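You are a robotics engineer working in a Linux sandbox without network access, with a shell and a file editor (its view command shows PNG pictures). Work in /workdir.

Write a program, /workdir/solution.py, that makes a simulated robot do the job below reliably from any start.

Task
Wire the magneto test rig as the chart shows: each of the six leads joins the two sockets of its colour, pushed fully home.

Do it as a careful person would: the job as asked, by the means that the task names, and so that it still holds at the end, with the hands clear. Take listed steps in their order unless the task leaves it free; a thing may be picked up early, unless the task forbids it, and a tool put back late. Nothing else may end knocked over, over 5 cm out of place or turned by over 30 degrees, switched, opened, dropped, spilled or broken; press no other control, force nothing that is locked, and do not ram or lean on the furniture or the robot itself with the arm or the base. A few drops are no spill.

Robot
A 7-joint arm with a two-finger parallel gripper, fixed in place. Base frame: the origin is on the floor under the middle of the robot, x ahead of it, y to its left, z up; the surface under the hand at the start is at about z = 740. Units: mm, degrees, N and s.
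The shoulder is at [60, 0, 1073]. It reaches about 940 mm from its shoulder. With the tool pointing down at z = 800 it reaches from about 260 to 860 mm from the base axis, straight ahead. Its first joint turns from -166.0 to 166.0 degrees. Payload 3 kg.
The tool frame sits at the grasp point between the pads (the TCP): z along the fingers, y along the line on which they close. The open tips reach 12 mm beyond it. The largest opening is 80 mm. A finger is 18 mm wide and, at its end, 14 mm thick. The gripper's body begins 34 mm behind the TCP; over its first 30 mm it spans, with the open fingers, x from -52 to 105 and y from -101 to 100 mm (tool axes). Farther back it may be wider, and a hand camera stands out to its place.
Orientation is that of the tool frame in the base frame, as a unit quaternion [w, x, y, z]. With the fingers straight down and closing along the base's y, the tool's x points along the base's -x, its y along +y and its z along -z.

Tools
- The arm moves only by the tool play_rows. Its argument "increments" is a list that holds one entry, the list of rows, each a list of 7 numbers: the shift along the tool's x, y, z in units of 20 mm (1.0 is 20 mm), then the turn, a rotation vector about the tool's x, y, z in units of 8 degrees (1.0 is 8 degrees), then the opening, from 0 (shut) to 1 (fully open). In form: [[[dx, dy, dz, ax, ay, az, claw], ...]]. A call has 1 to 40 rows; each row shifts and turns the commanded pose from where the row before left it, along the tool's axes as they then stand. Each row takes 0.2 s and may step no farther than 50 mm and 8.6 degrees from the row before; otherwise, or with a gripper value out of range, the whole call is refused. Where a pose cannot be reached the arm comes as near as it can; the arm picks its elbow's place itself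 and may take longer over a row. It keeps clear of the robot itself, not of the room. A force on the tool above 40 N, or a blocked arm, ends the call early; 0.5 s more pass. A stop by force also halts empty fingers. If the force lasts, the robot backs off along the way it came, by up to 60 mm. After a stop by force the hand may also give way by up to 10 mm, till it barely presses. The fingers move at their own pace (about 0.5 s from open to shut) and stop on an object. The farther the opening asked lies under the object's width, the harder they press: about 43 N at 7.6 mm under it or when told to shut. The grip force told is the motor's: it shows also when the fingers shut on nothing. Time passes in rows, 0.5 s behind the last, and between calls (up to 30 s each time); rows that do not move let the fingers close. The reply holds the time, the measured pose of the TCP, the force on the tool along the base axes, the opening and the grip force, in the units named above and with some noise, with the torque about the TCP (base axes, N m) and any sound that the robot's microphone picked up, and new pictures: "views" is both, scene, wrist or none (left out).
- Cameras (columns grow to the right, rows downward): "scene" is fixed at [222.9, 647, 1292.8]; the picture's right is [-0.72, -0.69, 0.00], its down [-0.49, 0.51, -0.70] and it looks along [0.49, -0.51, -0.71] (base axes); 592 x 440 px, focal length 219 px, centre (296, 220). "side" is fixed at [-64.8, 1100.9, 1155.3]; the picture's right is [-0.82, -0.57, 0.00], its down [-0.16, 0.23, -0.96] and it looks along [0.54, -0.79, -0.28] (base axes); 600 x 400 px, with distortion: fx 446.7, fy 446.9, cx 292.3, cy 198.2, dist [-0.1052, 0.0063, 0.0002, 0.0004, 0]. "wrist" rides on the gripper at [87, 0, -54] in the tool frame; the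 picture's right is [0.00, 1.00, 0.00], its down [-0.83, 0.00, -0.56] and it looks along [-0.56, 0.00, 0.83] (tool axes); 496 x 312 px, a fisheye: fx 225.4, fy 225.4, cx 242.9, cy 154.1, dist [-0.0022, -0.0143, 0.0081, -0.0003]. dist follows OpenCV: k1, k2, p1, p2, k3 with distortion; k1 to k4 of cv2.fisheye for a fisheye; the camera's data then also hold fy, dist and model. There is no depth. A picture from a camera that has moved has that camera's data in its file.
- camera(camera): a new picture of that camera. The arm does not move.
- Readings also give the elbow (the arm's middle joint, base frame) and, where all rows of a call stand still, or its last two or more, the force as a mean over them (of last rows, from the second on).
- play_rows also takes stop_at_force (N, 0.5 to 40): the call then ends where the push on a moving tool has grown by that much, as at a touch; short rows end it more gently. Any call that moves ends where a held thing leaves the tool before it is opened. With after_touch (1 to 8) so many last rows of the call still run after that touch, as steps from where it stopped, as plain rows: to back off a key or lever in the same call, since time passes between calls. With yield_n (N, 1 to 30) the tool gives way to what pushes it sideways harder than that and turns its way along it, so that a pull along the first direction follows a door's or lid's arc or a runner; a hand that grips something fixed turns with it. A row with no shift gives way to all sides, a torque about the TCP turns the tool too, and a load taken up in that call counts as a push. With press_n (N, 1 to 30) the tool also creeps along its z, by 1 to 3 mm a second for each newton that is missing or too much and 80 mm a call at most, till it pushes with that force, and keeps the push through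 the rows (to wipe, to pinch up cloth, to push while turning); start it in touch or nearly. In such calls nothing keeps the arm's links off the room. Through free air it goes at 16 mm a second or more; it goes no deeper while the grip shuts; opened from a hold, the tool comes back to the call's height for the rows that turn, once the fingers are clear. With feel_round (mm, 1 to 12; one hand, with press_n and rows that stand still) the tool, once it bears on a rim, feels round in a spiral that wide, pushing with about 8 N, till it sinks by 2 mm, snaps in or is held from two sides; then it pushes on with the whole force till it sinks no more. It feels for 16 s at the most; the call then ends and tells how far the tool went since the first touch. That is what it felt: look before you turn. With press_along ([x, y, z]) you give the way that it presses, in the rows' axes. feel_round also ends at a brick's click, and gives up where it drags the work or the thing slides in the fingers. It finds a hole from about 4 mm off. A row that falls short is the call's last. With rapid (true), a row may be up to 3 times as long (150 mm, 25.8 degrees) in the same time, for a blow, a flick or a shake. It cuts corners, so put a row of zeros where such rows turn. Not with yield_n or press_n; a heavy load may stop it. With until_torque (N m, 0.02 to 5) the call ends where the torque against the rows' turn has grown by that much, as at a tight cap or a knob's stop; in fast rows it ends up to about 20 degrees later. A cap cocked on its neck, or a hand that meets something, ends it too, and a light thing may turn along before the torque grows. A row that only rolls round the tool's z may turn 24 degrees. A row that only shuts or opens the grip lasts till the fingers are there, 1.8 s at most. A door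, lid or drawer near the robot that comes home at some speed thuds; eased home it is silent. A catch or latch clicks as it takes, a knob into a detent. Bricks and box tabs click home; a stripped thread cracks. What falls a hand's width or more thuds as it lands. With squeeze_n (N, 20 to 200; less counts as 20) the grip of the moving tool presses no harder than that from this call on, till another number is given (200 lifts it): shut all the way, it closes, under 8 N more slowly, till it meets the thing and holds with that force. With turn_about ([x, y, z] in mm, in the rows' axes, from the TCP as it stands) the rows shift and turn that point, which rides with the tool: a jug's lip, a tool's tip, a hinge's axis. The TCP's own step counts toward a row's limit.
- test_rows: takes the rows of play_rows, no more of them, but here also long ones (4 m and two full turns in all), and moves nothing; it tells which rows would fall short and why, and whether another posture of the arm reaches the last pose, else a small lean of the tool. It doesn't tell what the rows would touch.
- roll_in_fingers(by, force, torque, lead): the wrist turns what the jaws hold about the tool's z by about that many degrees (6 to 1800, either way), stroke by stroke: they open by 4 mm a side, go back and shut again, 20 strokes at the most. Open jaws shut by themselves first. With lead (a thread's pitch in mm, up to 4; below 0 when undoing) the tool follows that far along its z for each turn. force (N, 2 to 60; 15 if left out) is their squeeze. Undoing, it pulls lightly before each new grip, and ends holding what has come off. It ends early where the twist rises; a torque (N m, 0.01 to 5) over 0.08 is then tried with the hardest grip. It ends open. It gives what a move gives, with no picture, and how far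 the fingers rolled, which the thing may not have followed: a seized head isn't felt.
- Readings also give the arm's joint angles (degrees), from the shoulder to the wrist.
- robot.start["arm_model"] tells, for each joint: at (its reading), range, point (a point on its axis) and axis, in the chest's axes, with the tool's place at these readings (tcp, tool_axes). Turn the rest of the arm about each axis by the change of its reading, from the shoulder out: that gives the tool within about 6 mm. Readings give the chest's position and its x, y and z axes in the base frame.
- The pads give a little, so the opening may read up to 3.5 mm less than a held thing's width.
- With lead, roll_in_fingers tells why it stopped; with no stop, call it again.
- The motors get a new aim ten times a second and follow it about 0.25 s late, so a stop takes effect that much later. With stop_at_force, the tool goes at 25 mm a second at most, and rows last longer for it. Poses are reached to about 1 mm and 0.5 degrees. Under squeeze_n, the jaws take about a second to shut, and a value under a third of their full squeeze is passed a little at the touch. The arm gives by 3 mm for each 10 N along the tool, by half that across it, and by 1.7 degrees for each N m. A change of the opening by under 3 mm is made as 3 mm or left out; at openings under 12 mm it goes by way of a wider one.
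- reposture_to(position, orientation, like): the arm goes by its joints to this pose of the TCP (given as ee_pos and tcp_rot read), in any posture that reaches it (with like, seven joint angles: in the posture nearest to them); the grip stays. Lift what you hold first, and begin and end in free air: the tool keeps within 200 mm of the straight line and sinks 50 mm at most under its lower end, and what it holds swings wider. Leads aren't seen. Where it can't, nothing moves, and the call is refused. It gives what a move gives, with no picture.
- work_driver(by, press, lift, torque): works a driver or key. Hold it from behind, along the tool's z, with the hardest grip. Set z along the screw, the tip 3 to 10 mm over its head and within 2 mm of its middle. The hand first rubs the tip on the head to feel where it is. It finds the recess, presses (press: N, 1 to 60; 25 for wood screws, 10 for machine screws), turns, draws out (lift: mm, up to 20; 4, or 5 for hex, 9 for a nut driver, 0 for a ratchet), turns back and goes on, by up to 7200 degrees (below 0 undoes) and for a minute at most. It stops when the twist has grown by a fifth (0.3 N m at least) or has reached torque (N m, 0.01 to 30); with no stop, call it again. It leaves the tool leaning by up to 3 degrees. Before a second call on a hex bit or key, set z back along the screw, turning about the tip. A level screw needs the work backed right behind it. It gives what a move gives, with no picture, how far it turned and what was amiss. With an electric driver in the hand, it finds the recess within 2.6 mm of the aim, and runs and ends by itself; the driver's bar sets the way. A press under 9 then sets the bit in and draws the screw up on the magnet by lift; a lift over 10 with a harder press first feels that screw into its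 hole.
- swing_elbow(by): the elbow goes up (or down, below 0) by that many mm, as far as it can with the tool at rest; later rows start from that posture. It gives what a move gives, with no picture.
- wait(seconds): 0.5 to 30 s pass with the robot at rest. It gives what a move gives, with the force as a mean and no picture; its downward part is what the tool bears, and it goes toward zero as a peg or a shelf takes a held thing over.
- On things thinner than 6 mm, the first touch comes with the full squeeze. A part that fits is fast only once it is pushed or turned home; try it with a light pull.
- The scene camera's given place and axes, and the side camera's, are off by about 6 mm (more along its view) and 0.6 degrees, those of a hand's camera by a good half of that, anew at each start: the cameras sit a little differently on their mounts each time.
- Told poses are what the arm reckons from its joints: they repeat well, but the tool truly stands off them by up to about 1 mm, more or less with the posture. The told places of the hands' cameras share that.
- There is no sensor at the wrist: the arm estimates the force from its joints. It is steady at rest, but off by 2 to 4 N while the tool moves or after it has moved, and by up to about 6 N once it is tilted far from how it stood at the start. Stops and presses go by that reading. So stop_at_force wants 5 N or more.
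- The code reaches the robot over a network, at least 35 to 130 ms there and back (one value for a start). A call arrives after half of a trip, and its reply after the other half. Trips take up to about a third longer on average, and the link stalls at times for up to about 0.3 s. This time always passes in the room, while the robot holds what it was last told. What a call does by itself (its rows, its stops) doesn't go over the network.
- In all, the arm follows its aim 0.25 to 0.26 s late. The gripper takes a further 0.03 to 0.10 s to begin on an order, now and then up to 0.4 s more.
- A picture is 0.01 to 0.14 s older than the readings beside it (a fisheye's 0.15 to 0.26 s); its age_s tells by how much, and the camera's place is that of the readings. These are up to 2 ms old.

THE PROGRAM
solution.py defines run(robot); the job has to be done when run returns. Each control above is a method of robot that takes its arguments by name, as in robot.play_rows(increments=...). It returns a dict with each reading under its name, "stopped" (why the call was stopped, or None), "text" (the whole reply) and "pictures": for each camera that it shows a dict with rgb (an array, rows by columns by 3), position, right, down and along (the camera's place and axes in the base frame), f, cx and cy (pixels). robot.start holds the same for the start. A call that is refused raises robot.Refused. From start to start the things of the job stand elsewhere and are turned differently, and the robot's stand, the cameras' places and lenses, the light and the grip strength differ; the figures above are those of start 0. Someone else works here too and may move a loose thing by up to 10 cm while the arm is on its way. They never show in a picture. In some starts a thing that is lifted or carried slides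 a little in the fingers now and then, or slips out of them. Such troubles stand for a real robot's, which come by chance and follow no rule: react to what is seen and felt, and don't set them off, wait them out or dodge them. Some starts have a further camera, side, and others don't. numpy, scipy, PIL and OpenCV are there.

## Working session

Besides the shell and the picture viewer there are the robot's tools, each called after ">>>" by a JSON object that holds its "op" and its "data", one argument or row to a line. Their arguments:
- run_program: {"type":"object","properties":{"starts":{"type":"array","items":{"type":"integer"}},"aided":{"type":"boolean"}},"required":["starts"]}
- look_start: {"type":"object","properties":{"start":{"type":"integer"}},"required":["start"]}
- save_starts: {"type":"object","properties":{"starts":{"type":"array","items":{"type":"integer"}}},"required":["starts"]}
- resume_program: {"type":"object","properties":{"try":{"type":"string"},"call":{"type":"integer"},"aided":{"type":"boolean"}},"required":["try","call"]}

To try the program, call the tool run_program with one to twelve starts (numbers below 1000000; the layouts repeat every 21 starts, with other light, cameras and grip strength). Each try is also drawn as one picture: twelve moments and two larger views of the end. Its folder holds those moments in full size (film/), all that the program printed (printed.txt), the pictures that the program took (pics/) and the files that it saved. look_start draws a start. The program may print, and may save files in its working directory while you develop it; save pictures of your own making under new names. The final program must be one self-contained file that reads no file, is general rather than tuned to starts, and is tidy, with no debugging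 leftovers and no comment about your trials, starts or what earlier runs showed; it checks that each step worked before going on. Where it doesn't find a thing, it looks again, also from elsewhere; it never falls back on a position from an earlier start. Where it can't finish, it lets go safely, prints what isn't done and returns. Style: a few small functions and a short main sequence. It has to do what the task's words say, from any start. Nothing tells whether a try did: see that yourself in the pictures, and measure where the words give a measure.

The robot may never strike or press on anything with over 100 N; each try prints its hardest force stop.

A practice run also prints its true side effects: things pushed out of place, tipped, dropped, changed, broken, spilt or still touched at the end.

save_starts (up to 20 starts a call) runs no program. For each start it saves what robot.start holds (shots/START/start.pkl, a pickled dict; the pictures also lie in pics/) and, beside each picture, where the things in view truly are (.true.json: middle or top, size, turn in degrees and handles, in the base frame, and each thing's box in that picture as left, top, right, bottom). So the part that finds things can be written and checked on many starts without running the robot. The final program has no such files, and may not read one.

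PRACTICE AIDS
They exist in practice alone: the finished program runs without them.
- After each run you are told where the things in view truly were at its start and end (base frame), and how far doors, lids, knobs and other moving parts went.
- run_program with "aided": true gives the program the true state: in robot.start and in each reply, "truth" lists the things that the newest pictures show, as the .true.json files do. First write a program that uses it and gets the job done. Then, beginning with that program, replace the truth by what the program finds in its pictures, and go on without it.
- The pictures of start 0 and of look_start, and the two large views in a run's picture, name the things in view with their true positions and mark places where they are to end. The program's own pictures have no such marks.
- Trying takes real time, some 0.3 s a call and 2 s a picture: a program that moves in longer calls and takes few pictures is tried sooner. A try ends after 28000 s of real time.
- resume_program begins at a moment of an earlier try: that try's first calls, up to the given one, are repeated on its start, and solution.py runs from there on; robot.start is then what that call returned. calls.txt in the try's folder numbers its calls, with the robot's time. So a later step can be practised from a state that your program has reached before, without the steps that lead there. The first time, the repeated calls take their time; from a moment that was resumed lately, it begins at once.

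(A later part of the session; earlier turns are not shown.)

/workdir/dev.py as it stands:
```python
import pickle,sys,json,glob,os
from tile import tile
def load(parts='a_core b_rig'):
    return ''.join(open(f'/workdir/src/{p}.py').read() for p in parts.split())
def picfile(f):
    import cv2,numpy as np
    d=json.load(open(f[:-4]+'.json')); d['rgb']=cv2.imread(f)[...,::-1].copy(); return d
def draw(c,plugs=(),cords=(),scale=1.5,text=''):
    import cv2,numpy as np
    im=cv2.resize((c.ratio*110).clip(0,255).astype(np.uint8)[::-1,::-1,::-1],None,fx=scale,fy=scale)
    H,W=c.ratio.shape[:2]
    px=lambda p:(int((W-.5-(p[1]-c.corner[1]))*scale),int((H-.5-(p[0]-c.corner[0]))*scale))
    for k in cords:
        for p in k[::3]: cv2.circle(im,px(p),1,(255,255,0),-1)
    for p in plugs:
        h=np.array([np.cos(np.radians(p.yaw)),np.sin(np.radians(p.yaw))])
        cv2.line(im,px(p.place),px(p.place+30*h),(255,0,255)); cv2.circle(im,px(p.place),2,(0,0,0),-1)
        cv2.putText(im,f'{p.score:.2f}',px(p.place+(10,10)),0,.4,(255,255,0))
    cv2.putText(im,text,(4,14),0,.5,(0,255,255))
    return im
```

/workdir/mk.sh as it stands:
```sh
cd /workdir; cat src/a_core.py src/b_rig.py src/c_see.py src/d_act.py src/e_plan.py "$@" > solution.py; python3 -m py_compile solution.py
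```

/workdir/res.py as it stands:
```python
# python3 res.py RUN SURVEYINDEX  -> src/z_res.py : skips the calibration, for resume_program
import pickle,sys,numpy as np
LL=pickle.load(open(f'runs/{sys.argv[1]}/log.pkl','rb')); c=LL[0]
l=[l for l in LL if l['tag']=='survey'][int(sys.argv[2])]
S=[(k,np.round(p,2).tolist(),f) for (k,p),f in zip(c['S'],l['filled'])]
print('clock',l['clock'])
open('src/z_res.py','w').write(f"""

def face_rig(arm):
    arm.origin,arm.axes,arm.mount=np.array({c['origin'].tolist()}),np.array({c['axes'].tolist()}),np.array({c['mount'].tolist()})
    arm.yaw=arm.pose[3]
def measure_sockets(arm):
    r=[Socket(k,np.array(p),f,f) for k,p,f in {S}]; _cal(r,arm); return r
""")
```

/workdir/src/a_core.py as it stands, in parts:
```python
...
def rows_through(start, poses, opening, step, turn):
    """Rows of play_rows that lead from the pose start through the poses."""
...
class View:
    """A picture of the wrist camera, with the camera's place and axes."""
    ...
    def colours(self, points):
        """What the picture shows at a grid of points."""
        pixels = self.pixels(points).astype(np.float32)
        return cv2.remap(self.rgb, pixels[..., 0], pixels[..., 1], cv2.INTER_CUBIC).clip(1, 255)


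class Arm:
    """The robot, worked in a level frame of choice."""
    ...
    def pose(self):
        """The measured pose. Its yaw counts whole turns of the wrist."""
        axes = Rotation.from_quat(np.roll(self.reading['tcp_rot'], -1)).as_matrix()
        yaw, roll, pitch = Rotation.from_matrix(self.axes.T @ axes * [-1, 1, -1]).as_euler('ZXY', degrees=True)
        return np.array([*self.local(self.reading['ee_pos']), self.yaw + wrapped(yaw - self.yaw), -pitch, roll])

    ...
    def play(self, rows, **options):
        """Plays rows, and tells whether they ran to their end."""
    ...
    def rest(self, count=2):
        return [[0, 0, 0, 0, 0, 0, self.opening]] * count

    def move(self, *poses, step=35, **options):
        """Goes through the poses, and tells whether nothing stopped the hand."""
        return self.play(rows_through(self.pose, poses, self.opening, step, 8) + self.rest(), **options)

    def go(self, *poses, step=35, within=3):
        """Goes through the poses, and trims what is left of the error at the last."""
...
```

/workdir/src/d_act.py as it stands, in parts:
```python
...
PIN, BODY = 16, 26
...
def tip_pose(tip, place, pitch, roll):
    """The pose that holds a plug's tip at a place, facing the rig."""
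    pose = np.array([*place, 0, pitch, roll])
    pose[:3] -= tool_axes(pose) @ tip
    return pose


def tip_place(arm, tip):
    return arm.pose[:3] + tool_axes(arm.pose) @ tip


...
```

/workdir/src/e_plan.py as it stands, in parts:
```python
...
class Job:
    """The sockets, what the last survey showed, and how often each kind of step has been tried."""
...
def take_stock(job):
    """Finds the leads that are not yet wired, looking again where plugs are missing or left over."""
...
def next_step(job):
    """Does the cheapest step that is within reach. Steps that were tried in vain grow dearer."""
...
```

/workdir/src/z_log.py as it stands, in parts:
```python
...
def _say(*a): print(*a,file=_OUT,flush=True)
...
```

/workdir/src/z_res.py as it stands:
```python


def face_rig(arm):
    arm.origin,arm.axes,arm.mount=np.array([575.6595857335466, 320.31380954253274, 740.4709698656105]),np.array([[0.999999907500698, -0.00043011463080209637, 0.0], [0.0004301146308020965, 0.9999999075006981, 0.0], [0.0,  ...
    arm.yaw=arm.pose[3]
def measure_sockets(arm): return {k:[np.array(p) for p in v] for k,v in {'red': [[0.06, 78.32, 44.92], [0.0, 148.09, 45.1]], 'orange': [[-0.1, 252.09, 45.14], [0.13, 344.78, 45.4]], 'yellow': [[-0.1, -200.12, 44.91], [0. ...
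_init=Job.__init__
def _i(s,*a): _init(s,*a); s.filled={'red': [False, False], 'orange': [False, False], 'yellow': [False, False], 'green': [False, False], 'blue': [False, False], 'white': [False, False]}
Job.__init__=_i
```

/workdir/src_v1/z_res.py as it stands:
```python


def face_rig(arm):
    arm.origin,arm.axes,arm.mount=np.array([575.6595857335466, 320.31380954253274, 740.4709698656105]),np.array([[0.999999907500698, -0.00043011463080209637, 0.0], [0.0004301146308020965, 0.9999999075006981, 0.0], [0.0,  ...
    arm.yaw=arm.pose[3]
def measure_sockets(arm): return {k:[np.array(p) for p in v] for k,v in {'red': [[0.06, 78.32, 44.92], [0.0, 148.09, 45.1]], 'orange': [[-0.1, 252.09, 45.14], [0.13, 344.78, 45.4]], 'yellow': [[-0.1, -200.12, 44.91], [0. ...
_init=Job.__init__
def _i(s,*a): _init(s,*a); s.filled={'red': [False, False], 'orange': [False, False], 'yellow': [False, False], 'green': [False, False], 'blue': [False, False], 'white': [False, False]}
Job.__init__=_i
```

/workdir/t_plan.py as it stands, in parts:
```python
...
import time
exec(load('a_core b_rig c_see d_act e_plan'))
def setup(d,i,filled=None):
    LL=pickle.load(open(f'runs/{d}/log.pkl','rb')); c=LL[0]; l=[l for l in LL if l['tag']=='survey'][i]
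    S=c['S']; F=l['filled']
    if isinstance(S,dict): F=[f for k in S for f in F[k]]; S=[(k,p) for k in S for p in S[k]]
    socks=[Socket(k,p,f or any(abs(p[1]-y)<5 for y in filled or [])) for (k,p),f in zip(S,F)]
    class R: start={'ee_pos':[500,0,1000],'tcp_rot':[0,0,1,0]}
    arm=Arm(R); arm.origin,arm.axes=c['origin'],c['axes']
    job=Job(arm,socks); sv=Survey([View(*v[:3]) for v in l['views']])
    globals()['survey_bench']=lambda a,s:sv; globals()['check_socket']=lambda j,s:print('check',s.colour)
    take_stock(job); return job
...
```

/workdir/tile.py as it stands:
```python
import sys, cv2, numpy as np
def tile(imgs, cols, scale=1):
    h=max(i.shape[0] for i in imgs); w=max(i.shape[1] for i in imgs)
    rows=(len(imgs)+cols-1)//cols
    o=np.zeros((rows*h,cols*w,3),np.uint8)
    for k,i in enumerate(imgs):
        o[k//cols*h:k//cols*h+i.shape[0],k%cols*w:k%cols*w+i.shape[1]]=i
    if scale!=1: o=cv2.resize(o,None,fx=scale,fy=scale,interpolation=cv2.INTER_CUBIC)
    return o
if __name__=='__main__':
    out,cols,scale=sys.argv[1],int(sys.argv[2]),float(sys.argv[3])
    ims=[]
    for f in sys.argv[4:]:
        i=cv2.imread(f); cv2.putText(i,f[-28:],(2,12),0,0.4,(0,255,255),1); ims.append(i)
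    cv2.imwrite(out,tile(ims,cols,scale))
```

View /workdir/v/a.png

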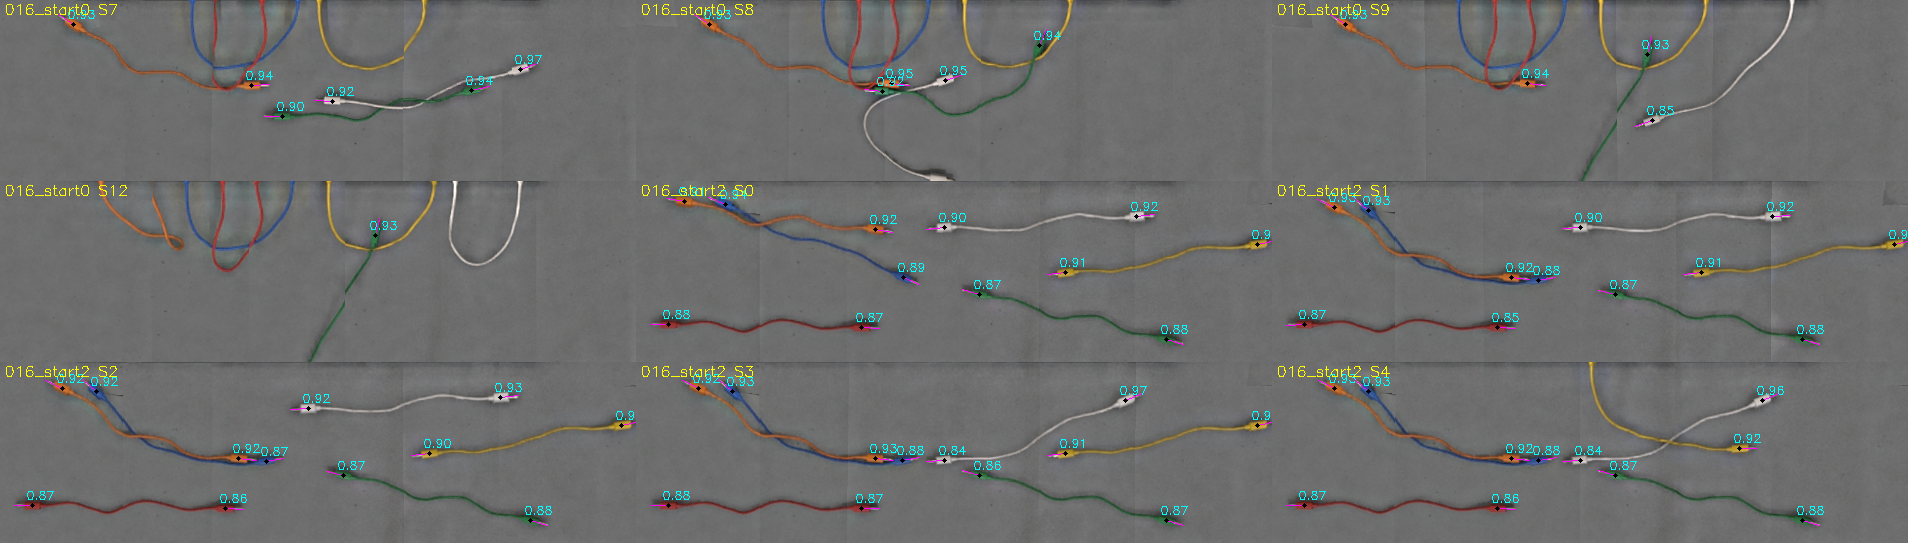

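```bash
cd /workdir && python3 res.py 016_start16 0 && cat > src/z_exp.py <<'EOF'

def push_home(arm, socket, tip, pitch, roll):
    aim=socket.place
    for name,slant,opt in (('plain',0,{}),('slant',-.5,{}),('yield',0,dict(yield_n=5)),('slant3',-.3,{}),('plain',0,{}),('yield3',0,dict(yield_n=3))):
        arm.go(tip_pose(tip, aim - (7, 0, 0), pitch, roll), within=.8)
        out=[]
        for force in (14,18,22,26,30,34,38):
            d=tip_place(arm,tip)[0]-aim[0]
            goal=tip_pose(tip, aim + (PIN + 17, 0, 0), pitch, roll); 
            if d>2: goal[1]=arm.pose[1]+slant*(PIN+17-d)
            try: arm.play(rows_through(arm.pose,[goal],0.0,2.5,8)+arm.rest(),stop_at_force=force,**opt)
            except Exception as e: out.append(str(e)); break
            out.append(f"{force}:{np.round(tip_place(arm,tip)-aim,1).tolist()}")
            if 'snap' in str(arm.reading.get('heard')): out.append('SNAP'); break
        _say('VAR',name,*out)
        arm.move(tip_pose(tip, aim - (25, 0, 0), pitch, roll),step=3)
        _say('VAR out',arm.reading['stopped'],arm.reading.get('heard'),arm.gap)
    raise SystemError
def run(robot):
    arm=Arm(robot); face_rig(arm); job=Job(arm,measure_sockets(arm))
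    try:
        for _ in range(3):
            take_stock(job); job.leads=[l for l in job.leads if l.colour=='orange'] if _ else job.leads
            next_step(job)
    except SystemError: pass
    finally: _pk.dump(_LOG,open('log.pkl','wb'))
EOF
sh mk.sh src/z_log.py src/z_res.py src/z_exp.py
```

```text
clock 53.0
```

>>> {"op": "run_program", "data": {
  "starts": [16]
}}

```text
start 16: the program ran to its end; ended at 145 s after 106 calls; force stops 0; side effects: rig orange lead a is still touched; picture: runs/017_start16/film.png
truly, at the start (base frame, mm): orange lead middle [590.0, 526.0, 742.0]; orange plug middle [575.0, 690.0, 746.0], turned 28.0 degrees; orange plug middle [632.0, 367.0, 746.0], turned -178.0 degrees; blue lead middle [562.0, 430.0, 742.0]; blue plug middle [523.0, 591.0, 746.0], turned 102.0 degrees; blue plug middle [604.0, 271.0, 746.0], turned 137.0 degrees; red lead middle [492.0, 531.0, 742.0]; red plug middle [459.0, 692.0, 746.0], turned 29.0 degrees; red plug middle [525.0, 369.0, 746.0], turned 37.0 degrees; yellow lead middle [452.0, -39.0, 742.0]; yellow plug middle [407.0, 120.0, 746.0], turned -179.0 degrees; yellow plug middle [497.0, -198.0, 746.0], turned -178.0 degrees; green lead middle [504.0, 80.0, 742.0]; green plug middle [528.0, 242.0, 746.0], turned 87.0 degrees; green plug middle [506.0, -83.0, 746.0], turned -150.0 degrees; white lead middle [542.0, 87.0, 744.0]
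truly, at the end (base frame, mm): orange lead middle [502.0, 552.0, 754.0]; orange plug middle [624.0, 615.0, 784.0], turned 86.0 degrees; orange plug middle [437.0, 410.0, 746.0], turned 157.0 degrees; blue lead middle [520.0, 428.0, 742.0]; blue plug middle [484.0, 589.0, 746.0], turned 171.0 degrees; blue plug middle [587.0, 277.0, 746.0], turned -156.0 degrees; red lead middle [479.0, 529.0, 742.0]; red plug middle [459.0, 692.0, 746.0], turned -47.0 degrees; red plug middle [508.0, 367.0, 746.0], turned -138.0 degrees; yellow lead middle [452.0, -39.0, 742.0]; yellow plug middle [407.0, 120.0, 746.0], turned -179.0 degrees; yellow plug middle [497.0, -198.0, 746.0], turned -178.0 degrees; green lead middle [504.0, 80.0, 742.0]; green plug middle [528.0, 242.0, 746.0], turned 87.0 degrees; green plug middle [506.0, -83.0, 746.0], turned -150.0 degrees; white lead middle [542.0, 87.0, 744.0]
```

```bash
cd /workdir && grep 'VAR\|wire\|pick' runs/017_start16/trace.txt; grep -c . runs/017_start16/trace.txt; grep pop runs/017_start16/trace.txt | head
```

```text
  wire orange 345 roll 12.0 slant 52
  pick orange [-104 402 16 72 20 0] clr 1.5 off 0 cost 35
VAR plain 14:[0.0, 0.9, -0.3] 18:[9.2, -0.3, -1.7] 22:[10.8, 0.1, -1.3] 26:[11.1, -0.0, -1.2] 30:[11.7, -0.3, -1.0] 34:[17.0, -0.1, -1.0] SNAP
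VAR out None pop 11.2
VAR slant 14:[13.5, -0.4, -0.7] 18:[17.3, -0.4, -0.5] SNAP
VAR out None pop 11.2
VAR yield 14:[13.2, -0.4, -0.7] 18:[13.8, -0.2, -0.7] 22:[16.9, -0.8, -0.7] SNAP
VAR out None pop 11.2
VAR slant3 14:[13.1, -0.3, -0.5] 18:[18.0, -0.4, -0.6] SNAP
VAR out None pop 11.2
VAR plain 14:[13.3, -0.7, -0.4] 18:[13.6, -0.5, -0.2] 22:[16.6, -0.4, -0.4] SNAP
VAR out None pop 11.2
VAR yield3 14:[13.4, -0.6, -0.3] 18:[13.9, -0.4, -0.4] 22:[18.1, -0.4, -0.4] SNAP
VAR out None pop 11.2
43
     [-59 343 55 -0 20 12] pop | None gap 11.2 F [-3 -1 -2]
VAR out None pop 11.2
     [-62 344 56 0 20 12] pop | None gap 11.2 F [-2 -0 -2]
VAR out None pop 11.2
     [-62 343 55 0 20 12] pop | None gap 11.2 F [-1 -2 -1]
VAR out None pop 11.2
     [-60 343 56 -0 20 12] pop | None gap 11.2 F [-0 -2 -3]
VAR out None pop 11.2
     [-62 343 55 0 20 13] pop | None gap 11.2 F [0 -1 -2]
VAR out None pop 11.2
```

```bash
cd /workdir && cat > t_end.py <<'EOF'
from dev import *
exec(load('a_core b_rig c_see'))
E=[]
for d in sys.argv[1:]:
    E+=[(d,l) for l in pickle.load(open(f'runs/{d}/log.pkl','rb')) if l['tag']=='end' and l['r']]
E.sort(key=lambda e:e[1]['r'])
r=np.array([e[1]['r'] for e in E]); print(len(r),np.percentile(r,[0,5,25,50,75,95,100]))
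ims=[]
for d,l in E[:9]+E[len(E)//2:len(E)//2+3]+E[-12:]:
    v=View(*l['views'][0][:3]); s=l['socket']
    x,y=np.meshgrid(s[0]-np.arange(-15,50,.25),s[1]+np.arange(22,-22,-.25),indexing='ij')
    im=np.ascontiguousarray(v.colours(np.stack([x,y,np.full(x.shape,s[2]-5.5)],-1)).astype(np.uint8)[...,::-1])
    im=cv2.convertScaleAbs(im,alpha=1.5)
    k=int((l['r']+15)*4); cv2.line(im,(0,k),(30,k),(0,255,255)); k=40*4; cv2.line(im,(150,k),(176,k),(255,255,0))
    cv2.putText(im,f"{d[9:]} {s[1]:.0f} {l['r']}",(2,12),0,.45,(255,255,255)); ims.append(im)
cv2.imwrite('v/a.png',tile(ims,8))
EOF
python3 t_end.py 016_start0 016_start11 016_start16 016_start7 016_start2 016_start15 014_start16
```

```text
152 [22.25 24.   24.75 25.25 25.75 26.25 29.25]
```

View /workdir/v/a.png

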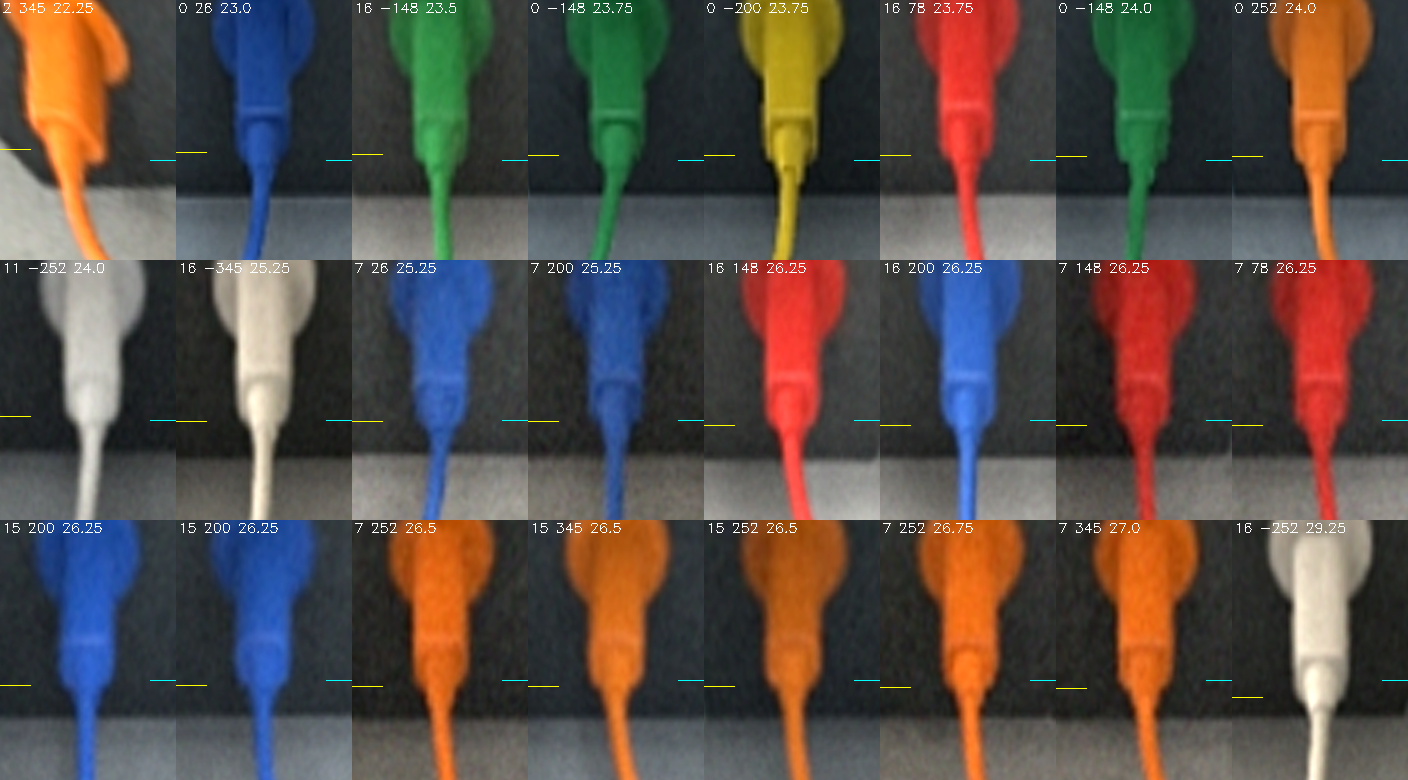

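```bash
cd /workdir && ls && cat mk.sh && wc -l src/* && cat src/a_core.py src/b_rig.py
```

```text
__pycache__
ba0.py
ba1.py
base.py
cal0.pkl
col0.py
dev.py
geo.py
hand0.py
lay.py
mk.sh
pics
res.py
rig0.py
rigs.pkl
runs
shots
show.py
sol_016.py
solution.py
src
src_v1
start0
t_7.py
t_end.py
t_in.py
t_mos.py
t_plan.py
t_rig.py
t_x.py
tile.py
top0.py
tq.sh
tr.py
tr.sh
v
cd /workdir; cat src/a_core.py src/b_rig.py src/c_see.py src/d_act.py src/e_plan.py "$@" > solution.py; python3 -m py_compile solution.py
  182 src/a_core.py
  157 src/b_rig.py
  145 src/c_see.py
  261 src/d_act.py
  331 src/e_plan.py
   26 src/z_exp.py
   67 src/z_log.py
    7 src/z_res.py
 1176 total
"""Wires the magneto test rig: each lead goes into the two sockets of its colour.

Once the rig is found, all places are in its frame: the origin lies on the table under the middle
of the row of sockets, x points into the boxes, y to the left and z up. A pose of the hand is
(x, y, z, yaw, pitch, roll): yaw is where the side without the camera faces, pitch leans the
fingers that way and roll leans them to the left of it. Units are mm, degrees and N.
"""
import functools
import itertools
from collections import Counter
from dataclasses import dataclass

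import cv2
import numpy as np
from scipy import ndimage
from scipy.optimize import least_squares
from scipy.spatial.transform import Rotation

HUES = {'red': 2, 'orange': 23, 'yellow': 47, 'green': 136, 'blue': 221}
COLOURS = [*HUES, 'white']

TABLE_Z, SHOULDER_X = 740, 60
SOCKET_Z, SOCKET_RADIUS, PLUG_Z = 45, 12, 5.5
SOCKET_VIEWS = [(-110, 300, 130, 25, 15, 20), (-100, 250, 90, 0, 22, 0), (-110, 150, 150, 30, -12, 0),
                (-110, 60, 110, -20, 15, 25), (-100, -40, 100, 25, 10, -25), (-110, -150, 150, -30, -12, 0),
                (-100, -270, 90, 0, 22, 0), (-110, -300, 130, -25, 15, -20)]


class Trouble(Exception):
    """A step did not work as it should."""


# ---------------------------------------------------------------- geometry and the arm

def heading(yaw):
    return np.array([np.cos(np.radians(yaw)), np.sin(np.radians(yaw))])


def bearing(vector):
    return np.degrees(np.arctan2(vector[1], vector[0]))


def wrapped(angle):
    return (angle + 180) % 360 - 180


def tool_axes(pose):
    yaw, pitch, roll = pose[3:]
    return Rotation.from_euler('ZXY', [yaw, roll, -pitch], degrees=True).as_matrix() * [-1, 1, -1]


def rows_through(start, poses, opening, step, turn):
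    """Rows of play_rows that lead from the pose start through the poses."""
    rows, here = [], np.array(start, float)
    for goal in np.array(poses, float):
        gap = goal - here
        count = int(max(np.linalg.norm(gap[:3]) / step, np.abs(gap[3:]).sum() / turn)) + 1
        for pose in np.linspace(here, goal, count + 1)[1:]:
            axes = tool_axes(here)
            twist = Rotation.from_matrix(axes.T @ tool_axes(pose)).as_rotvec(degrees=True)
            rows.append([*((pose - here)[:3] @ axes / 20).tolist(), *(twist / 8).tolist(), opening])
            here = pose
    return rows


class View:
    """A picture of the wrist camera, with the camera's place and axes."""

    def __init__(self, picture, place, axes):
        self.picture, self.place, self.axes = picture, place, axes
        self.rgb = picture['rgb'].astype(np.float32)
        self.focal = np.array([picture['f'], picture['fy']])
        self.centre = np.array([picture['cx'], picture['cy']])

    def remounted(self, mount):
        """The same picture from a camera shifted by mount[:3] and turned by mount[3:]."""
        turn = Rotation.from_rotvec(mount[3:], degrees=True).as_matrix()
        return View(self.picture, self.place + mount[:3] @ self.axes, turn.T @ self.axes)

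    def pixels(self, points):
        local = (points - self.place) @ self.axes.T
        off_axis = np.hypot(local[..., :1], local[..., 1:2]) + 1e-9
        angle = np.arctan2(off_axis, local[..., 2:])
        bent = angle * np.polyval([*self.picture['dist'][::-1], 1], angle ** 2)
        return local[..., :2] * bent / off_axis * self.focal + self.centre

    def ray(self, pixel):
        flat = cv2.fisheye.undistortPoints(((pixel - self.centre) / self.focal).reshape(1, 1, 2),
                                           np.eye(3), np.array(self.picture['dist'], float))
        ray = np.append(flat, 1) @ self.axes
        return ray / np.linalg.norm(ray)

    def colours(self, points):
        """What the picture shows at a grid of points."""
        pixels = self.pixels(points).astype(np.float32)
        return cv2.remap(self.rgb, pixels[..., 0], pixels[..., 1], cv2.INTER_CUBIC).clip(1, 255)


class Arm:
    """The robot, worked in a level frame of choice."""

    def __init__(self, robot):
        self.robot, self.reading = robot, robot.start
        self.origin, self.axes = np.array([0., 0, TABLE_Z]), np.eye(3)
        self.mount = np.zeros(6)
        self.opening, self.yaw = 1.0, 0.0

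    def shift_frame(self, origin, yaw):
        self.origin = self.origin + self.axes @ origin
        self.axes = self.axes @ Rotation.from_euler('z', yaw, degrees=True).as_matrix()
        self.yaw -= yaw

    def local(self, point):
        return (np.array(point, float) - self.origin) @ self.axes

    @property
    def pose(self):
        """The measured pose. Its yaw counts whole turns of the wrist."""
        axes = Rotation.from_quat(np.roll(self.reading['tcp_rot'], -1)).as_matrix()
        yaw, roll, pitch = Rotation.from_matrix(self.axes.T @ axes * [-1, 1, -1]).as_euler('ZXY', degrees=True)
        return np.array([*self.local(self.reading['ee_pos']), self.yaw + wrapped(yaw - self.yaw), -pitch, roll])

    @property
    def gap(self):
        return self.reading['finger_gap']

    def play(self, rows, **options):
        """Plays rows, and tells whether they ran to their end."""
        for first in range(0, len(rows), 20):
            self.reading = self.robot.play_rows(increments=[rows[first:first + 20]], **options)
            self.yaw = self.pose[3]
            if self.reading['stopped']:
                return False
        return True

    def rest(self, count=2):
        return [[0, 0, 0, 0, 0, 0, self.opening]] * count

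    def move(self, *poses, step=35, **options):
        """Goes through the poses, and tells whether nothing stopped the hand."""
        return self.play(rows_through(self.pose, poses, self.opening, step, 8) + self.rest(), **options)

    def go(self, *poses, step=35, within=3):
        """Goes through the poses, and trims what is left of the error at the last."""
        for way in (poses, poses[-1:], poses[-1:]):
            if not self.move(*way, step=step):
                raise Trouble('the hand was stopped on its way')
            error = np.abs(self.pose - poses[-1]).max()
            if not within < error < 12:
                break
        if error > 6:
            raise Trouble('the hand fell short of its goal')

    def unwind(self, pose):
        """Goes to a pose by the joints, into the posture that has the elbow up."""
        position, axes = self.origin + self.axes @ pose[:3], self.axes @ tool_axes(pose)
        azimuth = bearing(position - (SHOULDER_X, 0, 0))
        like = [azimuth, 0, 0, 120, 0, 50, azimuth - pose[3] - bearing(self.axes[:, 0])]
        try:
            self.reading = self.robot.reposture_to(position=position.tolist(), like=np.array(like).tolist(),
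                                                   orientation=np.roll(Rotation.from_matrix(axes).as_quat(), 1).tolist())
            self.yaw = pose[3]
        except self.robot.Refused:
            self.reading = self.robot.swing_elbow(by=200)

    @property
    def shoulder(self):
        return self.local([SHOULDER_X, 0, 0])[:2]

    def can_go(self, *poses):
        rows = rows_through(self.pose, poses, self.opening, 150, 40)
        try:
            return 'every row is in reach' in self.robot.test_rows(increments=[rows])['text']
        except self.robot.Refused:
            return False

    def look(self):
        picture = self.robot.camera(camera='wrist')['pictures']['wrist']
        axes = np.array([picture['right'], picture['down'], picture['along']]) @ self.axes
        return View(picture, self.local(picture['position']), axes).remounted(self.mount)


# ---------------------------------------------------------------- the rig

@dataclass(eq=False)
class Socket:
    colour: str
    place: np.ndarray
    filled: bool = False
    home: bool = False


def colour_name(rgb):
    hue, saturation, _ = cv2.cvtColor(np.float32([[rgb]]) / 255, cv2.COLOR_RGB2HSV)[0, 0]
    return 'white' if saturation < .33 else min(HUES, key=lambda name: abs(wrapped(hue - HUES[name])))


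def round_spots(view):
    """Colour and place of the spots on a dark ground that have a socket's size if at its height."""
    value = cv2.GaussianBlur(view.rgb.max(-1), (0, 0), .7) + 5
    ground = cv2.morphologyEx(cv2.blur(value, (3, 3)), cv2.MORPH_OPEN, np.ones((21, 21)))
    spots = []
    bright = (value > 1.7 * ground) & (2 * value > ground + ndimage.maximum_filter(value, 7))
    _, labels, stats, centres = cv2.connectedComponentsWithStats(bright.astype(np.uint8))
    for label in np.flatnonzero((stats[:, 4] > 15) & (stats[:, 4] > .45 * stats[:, 2:4].max(1) ** 2 * .8)):
        ray = view.ray(centres[label])
        distance = (SOCKET_Z - view.place[2]) / min(ray[2], -.01)
        if .5 < np.sqrt(stats[label, 4] / np.pi) * distance / view.focal[0] / SOCKET_RADIUS < 1.15:
            colour = colour_name(np.median(view.rgb[labels == label], 0))
            spots.append((colour, (view.place + distance * ray)[:2]))
    return spots


def socket_row(view):
    """The longest straight row of coloured spots: the spots, and the yaw that faces them."""
    spots = round_spots(view)
    places = np.array([place for _, place in spots])
    best, best_score = ([], 0), 0
    for a, b in itertools.combinations(places, 2):
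        yaw = bearing(a - b) + 90
        if (a - view.place[:2]) @ heading(yaw) < 0:
            yaw += 180
        off = np.abs((places - a) @ heading(yaw))
        row = [spot for spot, far in zip(spots, off) if far < 8]
        score = len({name for name, _ in row}) + sum(name != 'white' for name, _ in row) - off[off < 8].mean() / 8
        if score > best_score:
            best, best_score = (row, wrapped(yaw)), score
    return best


def face_rig(arm):
    """Looks round for the row of sockets and sets the arm's frame roughly on it."""
    for height, yaw in itertools.product((300, 230), (25, -20, 65, -60, 105)):
        pose = [*(350 * heading(yaw) + (SHOULDER_X, 0)), height, yaw, 5, 0]
        if not arm.can_go(pose):
            continue
        arm.go(pose)
        row, facing = socket_row(arm.look())
        if len(row) >= 8 and len({name for name, _ in row}) >= 5:
            middle = np.mean([place for name, place in row], 0)
            arm.shift_frame([*middle, 0], facing)
            return
    raise Trouble('the rig was not found')


def on_face(y, z):
    y, z = np.broadcast_arrays(y, z)
    return np.stack([np.zeros(y.shape), y, z], -1)


def rim_centre(view, y, z):
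    """The centre of the bright disc near (y, z) on the rig's face, or None if it has no clean rim."""
    angles = np.linspace(0, 2 * np.pi, 48, endpoint=False)
    spokes = np.stack([np.cos(angles), np.sin(angles), np.ones(48)], 1)
    radii = np.arange(-4, 4, .2) + SOCKET_RADIUS
    for _ in range(2):
        value = view.colours(on_face(y + spokes[:, :1] * radii, z + spokes[:, 1:2] * radii)).max(-1)
        inner, outer = value[:, :5].mean(1, keepdims=True), value[:, -5:].mean(1, keepdims=True)
        if (inner < 1.3 * outer).any():
            return None
        rim = radii[0] + .2 * ((value - outer) / (inner - outer)).clip(0, 1).sum(1)
        fit = np.linalg.lstsq(spokes, rim, rcond=None)[0]
        y, z = y + fit[0], z + fit[1]
    return on_face(y, z) if (rim - spokes @ fit).std() < .5 else None


def seen_sockets(view):
    """Colour and centre of the sockets that a view shows well."""
    y, z = np.meshgrid(np.arange(-260, 260.) + view.place[1], np.arange(-30, 31.) + SOCKET_Z)
    face = view.colours(on_face(y, z))
    radius = np.hypot(*np.mgrid[-17:18, -17:18])
    disc, ring = (radius > 4) & (radius < 11), (radius > 13) & (radius < 17)
    score = cv2.filter2D(np.log(face.max(-1)), -1, disc / disc.sum() - ring / ring.sum())
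    found = []
    for row, column in np.argwhere((score == ndimage.maximum_filter(score, 35)) & (score > .4)):
        centre = rim_centre(view, y[row, column], z[row, column])
        if centre is not None and abs(centre[2] - SOCKET_Z) < 13:
            inside = np.abs(np.hypot(y - centre[1], z - centre[2]) - 7.5) < 2
            found.append((colour_name(np.median(face[inside], 0)), centre))
    return found


def two_groups(sightings):
    """The sightings that belong to the two places along the row at which most of them gather."""
    groups = []
    for _ in range(2):
        y = np.array([centre[1] for centre, _ in sightings])
        apart = np.abs(y - y[:, None])
        if not len(y) or (apart < 20).sum(1).max() < 2:
            return None
        apart = apart[(apart < 20).sum(1).argmax()]
        groups.append([sighting for sighting, far in zip(sightings, apart) if far < 30])
        sightings = [sighting for sighting, far in zip(sightings, apart) if far > 45]
    return groups


def adjust(views):
    """Fits the error of the camera's mount and the sockets' places, two to a colour, to the views."""
    seen = [(name, centre, view) for view in views for name, centre in seen_sockets(view)]
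    pairs = [two_groups([sighting[1:] for sighting in seen if sighting[0] == colour]) for colour in COLOURS]
    if None in pairs:
        return None
    groups = sum(pairs, [])

    def misfit(values):
        places = values[6:].reshape(-1, 3)
        moved = {view: view.remounted(values[:6]) for view in views}
        line = np.polyfit(places[:, 1], places[:, ::2], 1)
        return np.concatenate([moved[view].pixels(place) - view.pixels(centre)
                               for place, group in zip(places, groups) for centre, view in group]
                              + [.3 * (places[:, ::2] - places[:, 1:2] * line[0] - line[1]).ravel(),
                                 values[:6] * [.03, .03, .03, .3, .3, .3]])

    first = np.concatenate([np.zeros(6)] + [group[0][0] for group in groups])
    fit = least_squares(misfit, first, loss='soft_l1', f_scale=.3)
    return (fit.x[:6], fit.x[6:].reshape(-1, 3)) if np.percentile(np.abs(fit.fun), 90) < 1 else None


def measure_sockets(arm):
    """Measures the sockets from many sides, and sets the arm's frame and the camera's mount by them."""
    views = []
    for shift in (0, 90, -90):
        for x, y, *rest in SOCKET_VIEWS:
            poses = ([x, (y + shift) * share, *rest] for share in (1, .8, .6, .4))
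            pose = next((pose for pose in poses if arm.can_go(pose)), None)
            if pose:
                arm.go(pose)
                views.append(arm.look())
        result = adjust(views)
        if result:
            arm.mount, places = result
            middle = places.mean(0) - (0, 0, SOCKET_Z)
            yaw = bearing(places[places[:, 1].argmax()] - places[places[:, 1].argmin()]) - 90
            arm.shift_frame(middle, yaw)
            places = Rotation.from_euler('z', -yaw, degrees=True).apply(places - middle)
            return [Socket(colour, place) for colour, place in zip(np.repeat(COLOURS, 2).tolist(), places)]
    raise Trouble('two sockets of each colour were not found')
```

```bash
cd /workdir && cat src/c_see.py
```

```text
# ---------------------------------------------------------------- seeing the leads

BENCH = (-303, -2, -545, 515)
CORD_STEP = 6
CHROMA = {'red': .85, 'orange': 1.15, 'yellow': 1.1, 'green': .5, 'blue': .75}


@dataclass(eq=False)
class Plug:
    colour: str
    place: np.ndarray
    yaw: float
    score: float
    cord: np.ndarray = None


def hand_hides(view, points):
    """Which of the points lie outside the picture or behind the open hand."""
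    u, v = np.moveaxis(view.pixels(points) - view.centre, -1, 0)
    fingers = (v > 52) & (np.abs(u) > 70) & (np.abs(u) < 108 + .8 * (v - 52))
    return fingers | (v > 105) | (v < -150) | (np.hypot(u, v) > 235)


def body_kernel(yaw):
    """Gives 1 on the body of a plug that lies along yaw, and less on anything thinner or wider."""
    cells = np.moveaxis(np.mgrid[-22:23, -22:23], 0, -1)
    along, across = np.abs(cells @ heading(yaw)), np.abs(cells @ heading(yaw + 90))
    body = (13.5 - along).clip(0, 1) * (6.5 - across).clip(0, 1)
    rim = ((18.5 - along).clip(0, 1) * (11.5 - across).clip(0, 1) * (across > 4)
           * (1 - (14.5 - along).clip(0, 1) * (8 - across).clip(0, 1)))
    return body / body.sum() - .5 * rim / rim.sum()


BODY_KERNELS = {yaw: body_kernel(yaw) for yaw in range(0, 180, 4)}


def colour_amounts(ratio):
    """How much of each colour there is in a picture that has been divided by the colour of the table."""
    hue, chroma = cv2.cvtColor(ratio, cv2.COLOR_RGB2HSV)[..., 0], np.ptp(ratio, axis=-1)
    off = np.abs([wrapped(hue - value) for value in HUES.values()])
    amounts = {name: ((chroma - .1) / (CHROMA[name] - .1)).clip(0, 1) * (off[i] <= off.min(0).clip(0, 30))
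               for i, name in enumerate(HUES)}
    return {**amounts, 'white': ((ratio.min(-1) - 1.08) / .45).clip(0, 1) * (chroma < .35)}


class Survey:
    """A part of the bench seen from above, a millimetre to a cell, with how much of each colour lies there."""

    def __init__(self, views, limits=BENCH):
        self.corner = np.array(limits[::2])
        x, y = np.mgrid[limits[0]:limits[1], limits[2]:limits[3]]
        points = np.stack([x, y, np.full(x.shape, PLUG_Z)], -1)
        rgb, best = np.zeros(points.shape, np.float32), np.full(x.shape, np.inf)
        for view in views:
            cost = np.linalg.norm(points - view.place, axis=-1) ** 2 / view.place[2] + 1e4 * hand_hides(view, points)
            rgb[cost < best] = view.colours(points)[cost < best]
            best = np.minimum(best, cost)
        rgb[best > 1e4] = np.median(rgb[best < 1e4], 0)
        ratio = rgb / cv2.resize(ndimage.median_filter(rgb[::4, ::4], size=(15, 15, 1)), x.shape[::-1])
        self.ratio = ratio
        self.amount = colour_amounts(ratio)

    def at(self, colour, places):
        return ndimage.map_coordinates(self.amount[colour], np.moveaxis(places - self.corner, -1, 0), order=1)

    def others_at(self, colour, places):
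        return np.max([self.at(name, places) for name in COLOURS if name != colour], 0)

    def far_edge(self, plug, yaw):
        """The middle of the edge at which a plug's body ends towards yaw."""
        along, across = np.meshgrid(np.arange(0, 24, .25), [-4.5, -3.5, 3.5, 4.5])
        profile = self.at(plug.colour, plug.place + along[..., None] * heading(yaw)
                          + across[..., None] * heading(yaw + 90)).mean(0)
        return plug.place + along[0, np.argmax(profile < .5 * profile[:24].mean())] * heading(yaw)

    def tail(self, colour, place, yaw):
        """How well a cord is seen to leave a plug at place towards yaw."""
        return sum(weight * max(self.at(colour, place + 13 * heading(yaw) + reach * heading(yaw + fan * reach).T))
                   for fan in [np.linspace(-1.5, 1.5, 15)] for reach, weight in ((4, 2), (12, 1), (20, 1), (28, 1)))

    def plugs(self, colour):
        """The plugs of a colour, the clearest first."""
        amount = np.pad(self.amount[colour], 40)
        thick = cv2.GaussianBlur(amount, (0, 0), 4)
        found = []
        for row, column in np.argwhere((thick == cv2.dilate(thick, np.ones((15, 15)))) & (thick > .45)):
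            patch = amount[row - 34:row + 35, column - 34:column + 35]
            scores = np.array([cv2.matchTemplate(patch, np.float32(kernel), cv2.TM_CCORR)
                               for kernel in BODY_KERNELS.values()])
            turn, *cell = np.unravel_index(scores.argmax(), scores.shape)
            place, yaw = self.corner + (row - 52., column - 52.) + cell, list(BODY_KERNELS)[turn]
            yaw = min(yaw, yaw - 180, key=lambda way: self.tail(colour, place, way))
            found.append(Plug(colour, place, yaw, scores.max()))
        found.sort(key=lambda plug: -plug.score)
        return [plug for i, plug in enumerate(found) if plug.score > .6
                and all(np.linalg.norm(plug.place - better.place) > 14 for better in found[:i])]

    def cord(self, plug):
        """The course of the cord from a plug to the lead's middle, as points CORD_STEP apart."""
        paths, yaws, scores = plug.place[None, None], np.array([plug.yaw + 180.]), np.zeros(1)
        for count in range(170 // CORD_STEP):
            turns = np.linspace(-20, 20, 11) * (.3 if count < 3 else 1)
            parents = np.repeat(np.arange(len(paths)), len(turns))
            yaws = (yaws[:, None] + turns).ravel()
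            ends = paths[parents, -1] + CORD_STEP * heading(yaws).T
            scores = (scores[:, None] - (turns / 45) ** 2).ravel()
            scores += np.maximum(self.at(plug.colour, ends), .3 * self.others_at(plug.colour, ends))
            order = np.argsort(-scores)
            distinct = np.unique(np.column_stack([ends / 2, yaws / 8])[order].round(), axis=0, return_index=True)[1]
            kept = order[np.sort(distinct)[:250]]
            paths, yaws, scores = np.hstack([paths[parents[kept]], ends[kept, None]]), yaws[kept], scores[kept]
        return paths[0]

    def cord_end(self, colour, root):
        """Stands in for a plug that is out of sight: the cord's end that lies farthest from root, if any."""
        labels, _ = ndimage.label(self.amount[colour] > .4)
        cells = np.argwhere((labels > 0) & (np.bincount(labels.ravel())[labels] > 100)) + self.corner
        if not len(cells):
            return []
        end = cells[np.linalg.norm(cells - root[:2], axis=1).argmax()]
        return [Plug(colour, end, bearing(end - cells[np.linalg.norm(cells - end, axis=1) < 25].mean(0)), 0)]


def plug_end(view, socket):
    """How far the plug in a socket stands out to the end of its body, or None if the socket is empty."""
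    out = np.arange(10, 46, .25)
    x, y = np.meshgrid(socket[0] - out, socket[1] + np.array([-4.5, 4.5, -15, 15]))
    value = view.colours(np.stack([x, y, np.full(x.shape, socket[2] - 5.5)], -1)).max(-1)
    near = (out > 17) & (out < 23)
    level, ground = np.median(value[:2, near]), np.median(value[2:, near])
    if level < 1.35 * ground:
        return None
    ended = (value[:2] < (level + ground) / 2).any(0) & (out > 22)
    return out[ended.argmax()] if ended.any() else out[-1]


def strays(view, colour):
    """Where the picture shows leads of other colours just behind the fingertips."""
    u, v = view.centre.astype(int)
    ratio = view.rgb[v - 5:v + 60, u - 50:u + 50].clip(1)
    ratio = ratio / np.median(ratio, (0, 1))
    amounts = colour_amounts(ratio)
    return np.max([amounts[name] for name in COLOURS if name != colour], 0) > .35
```

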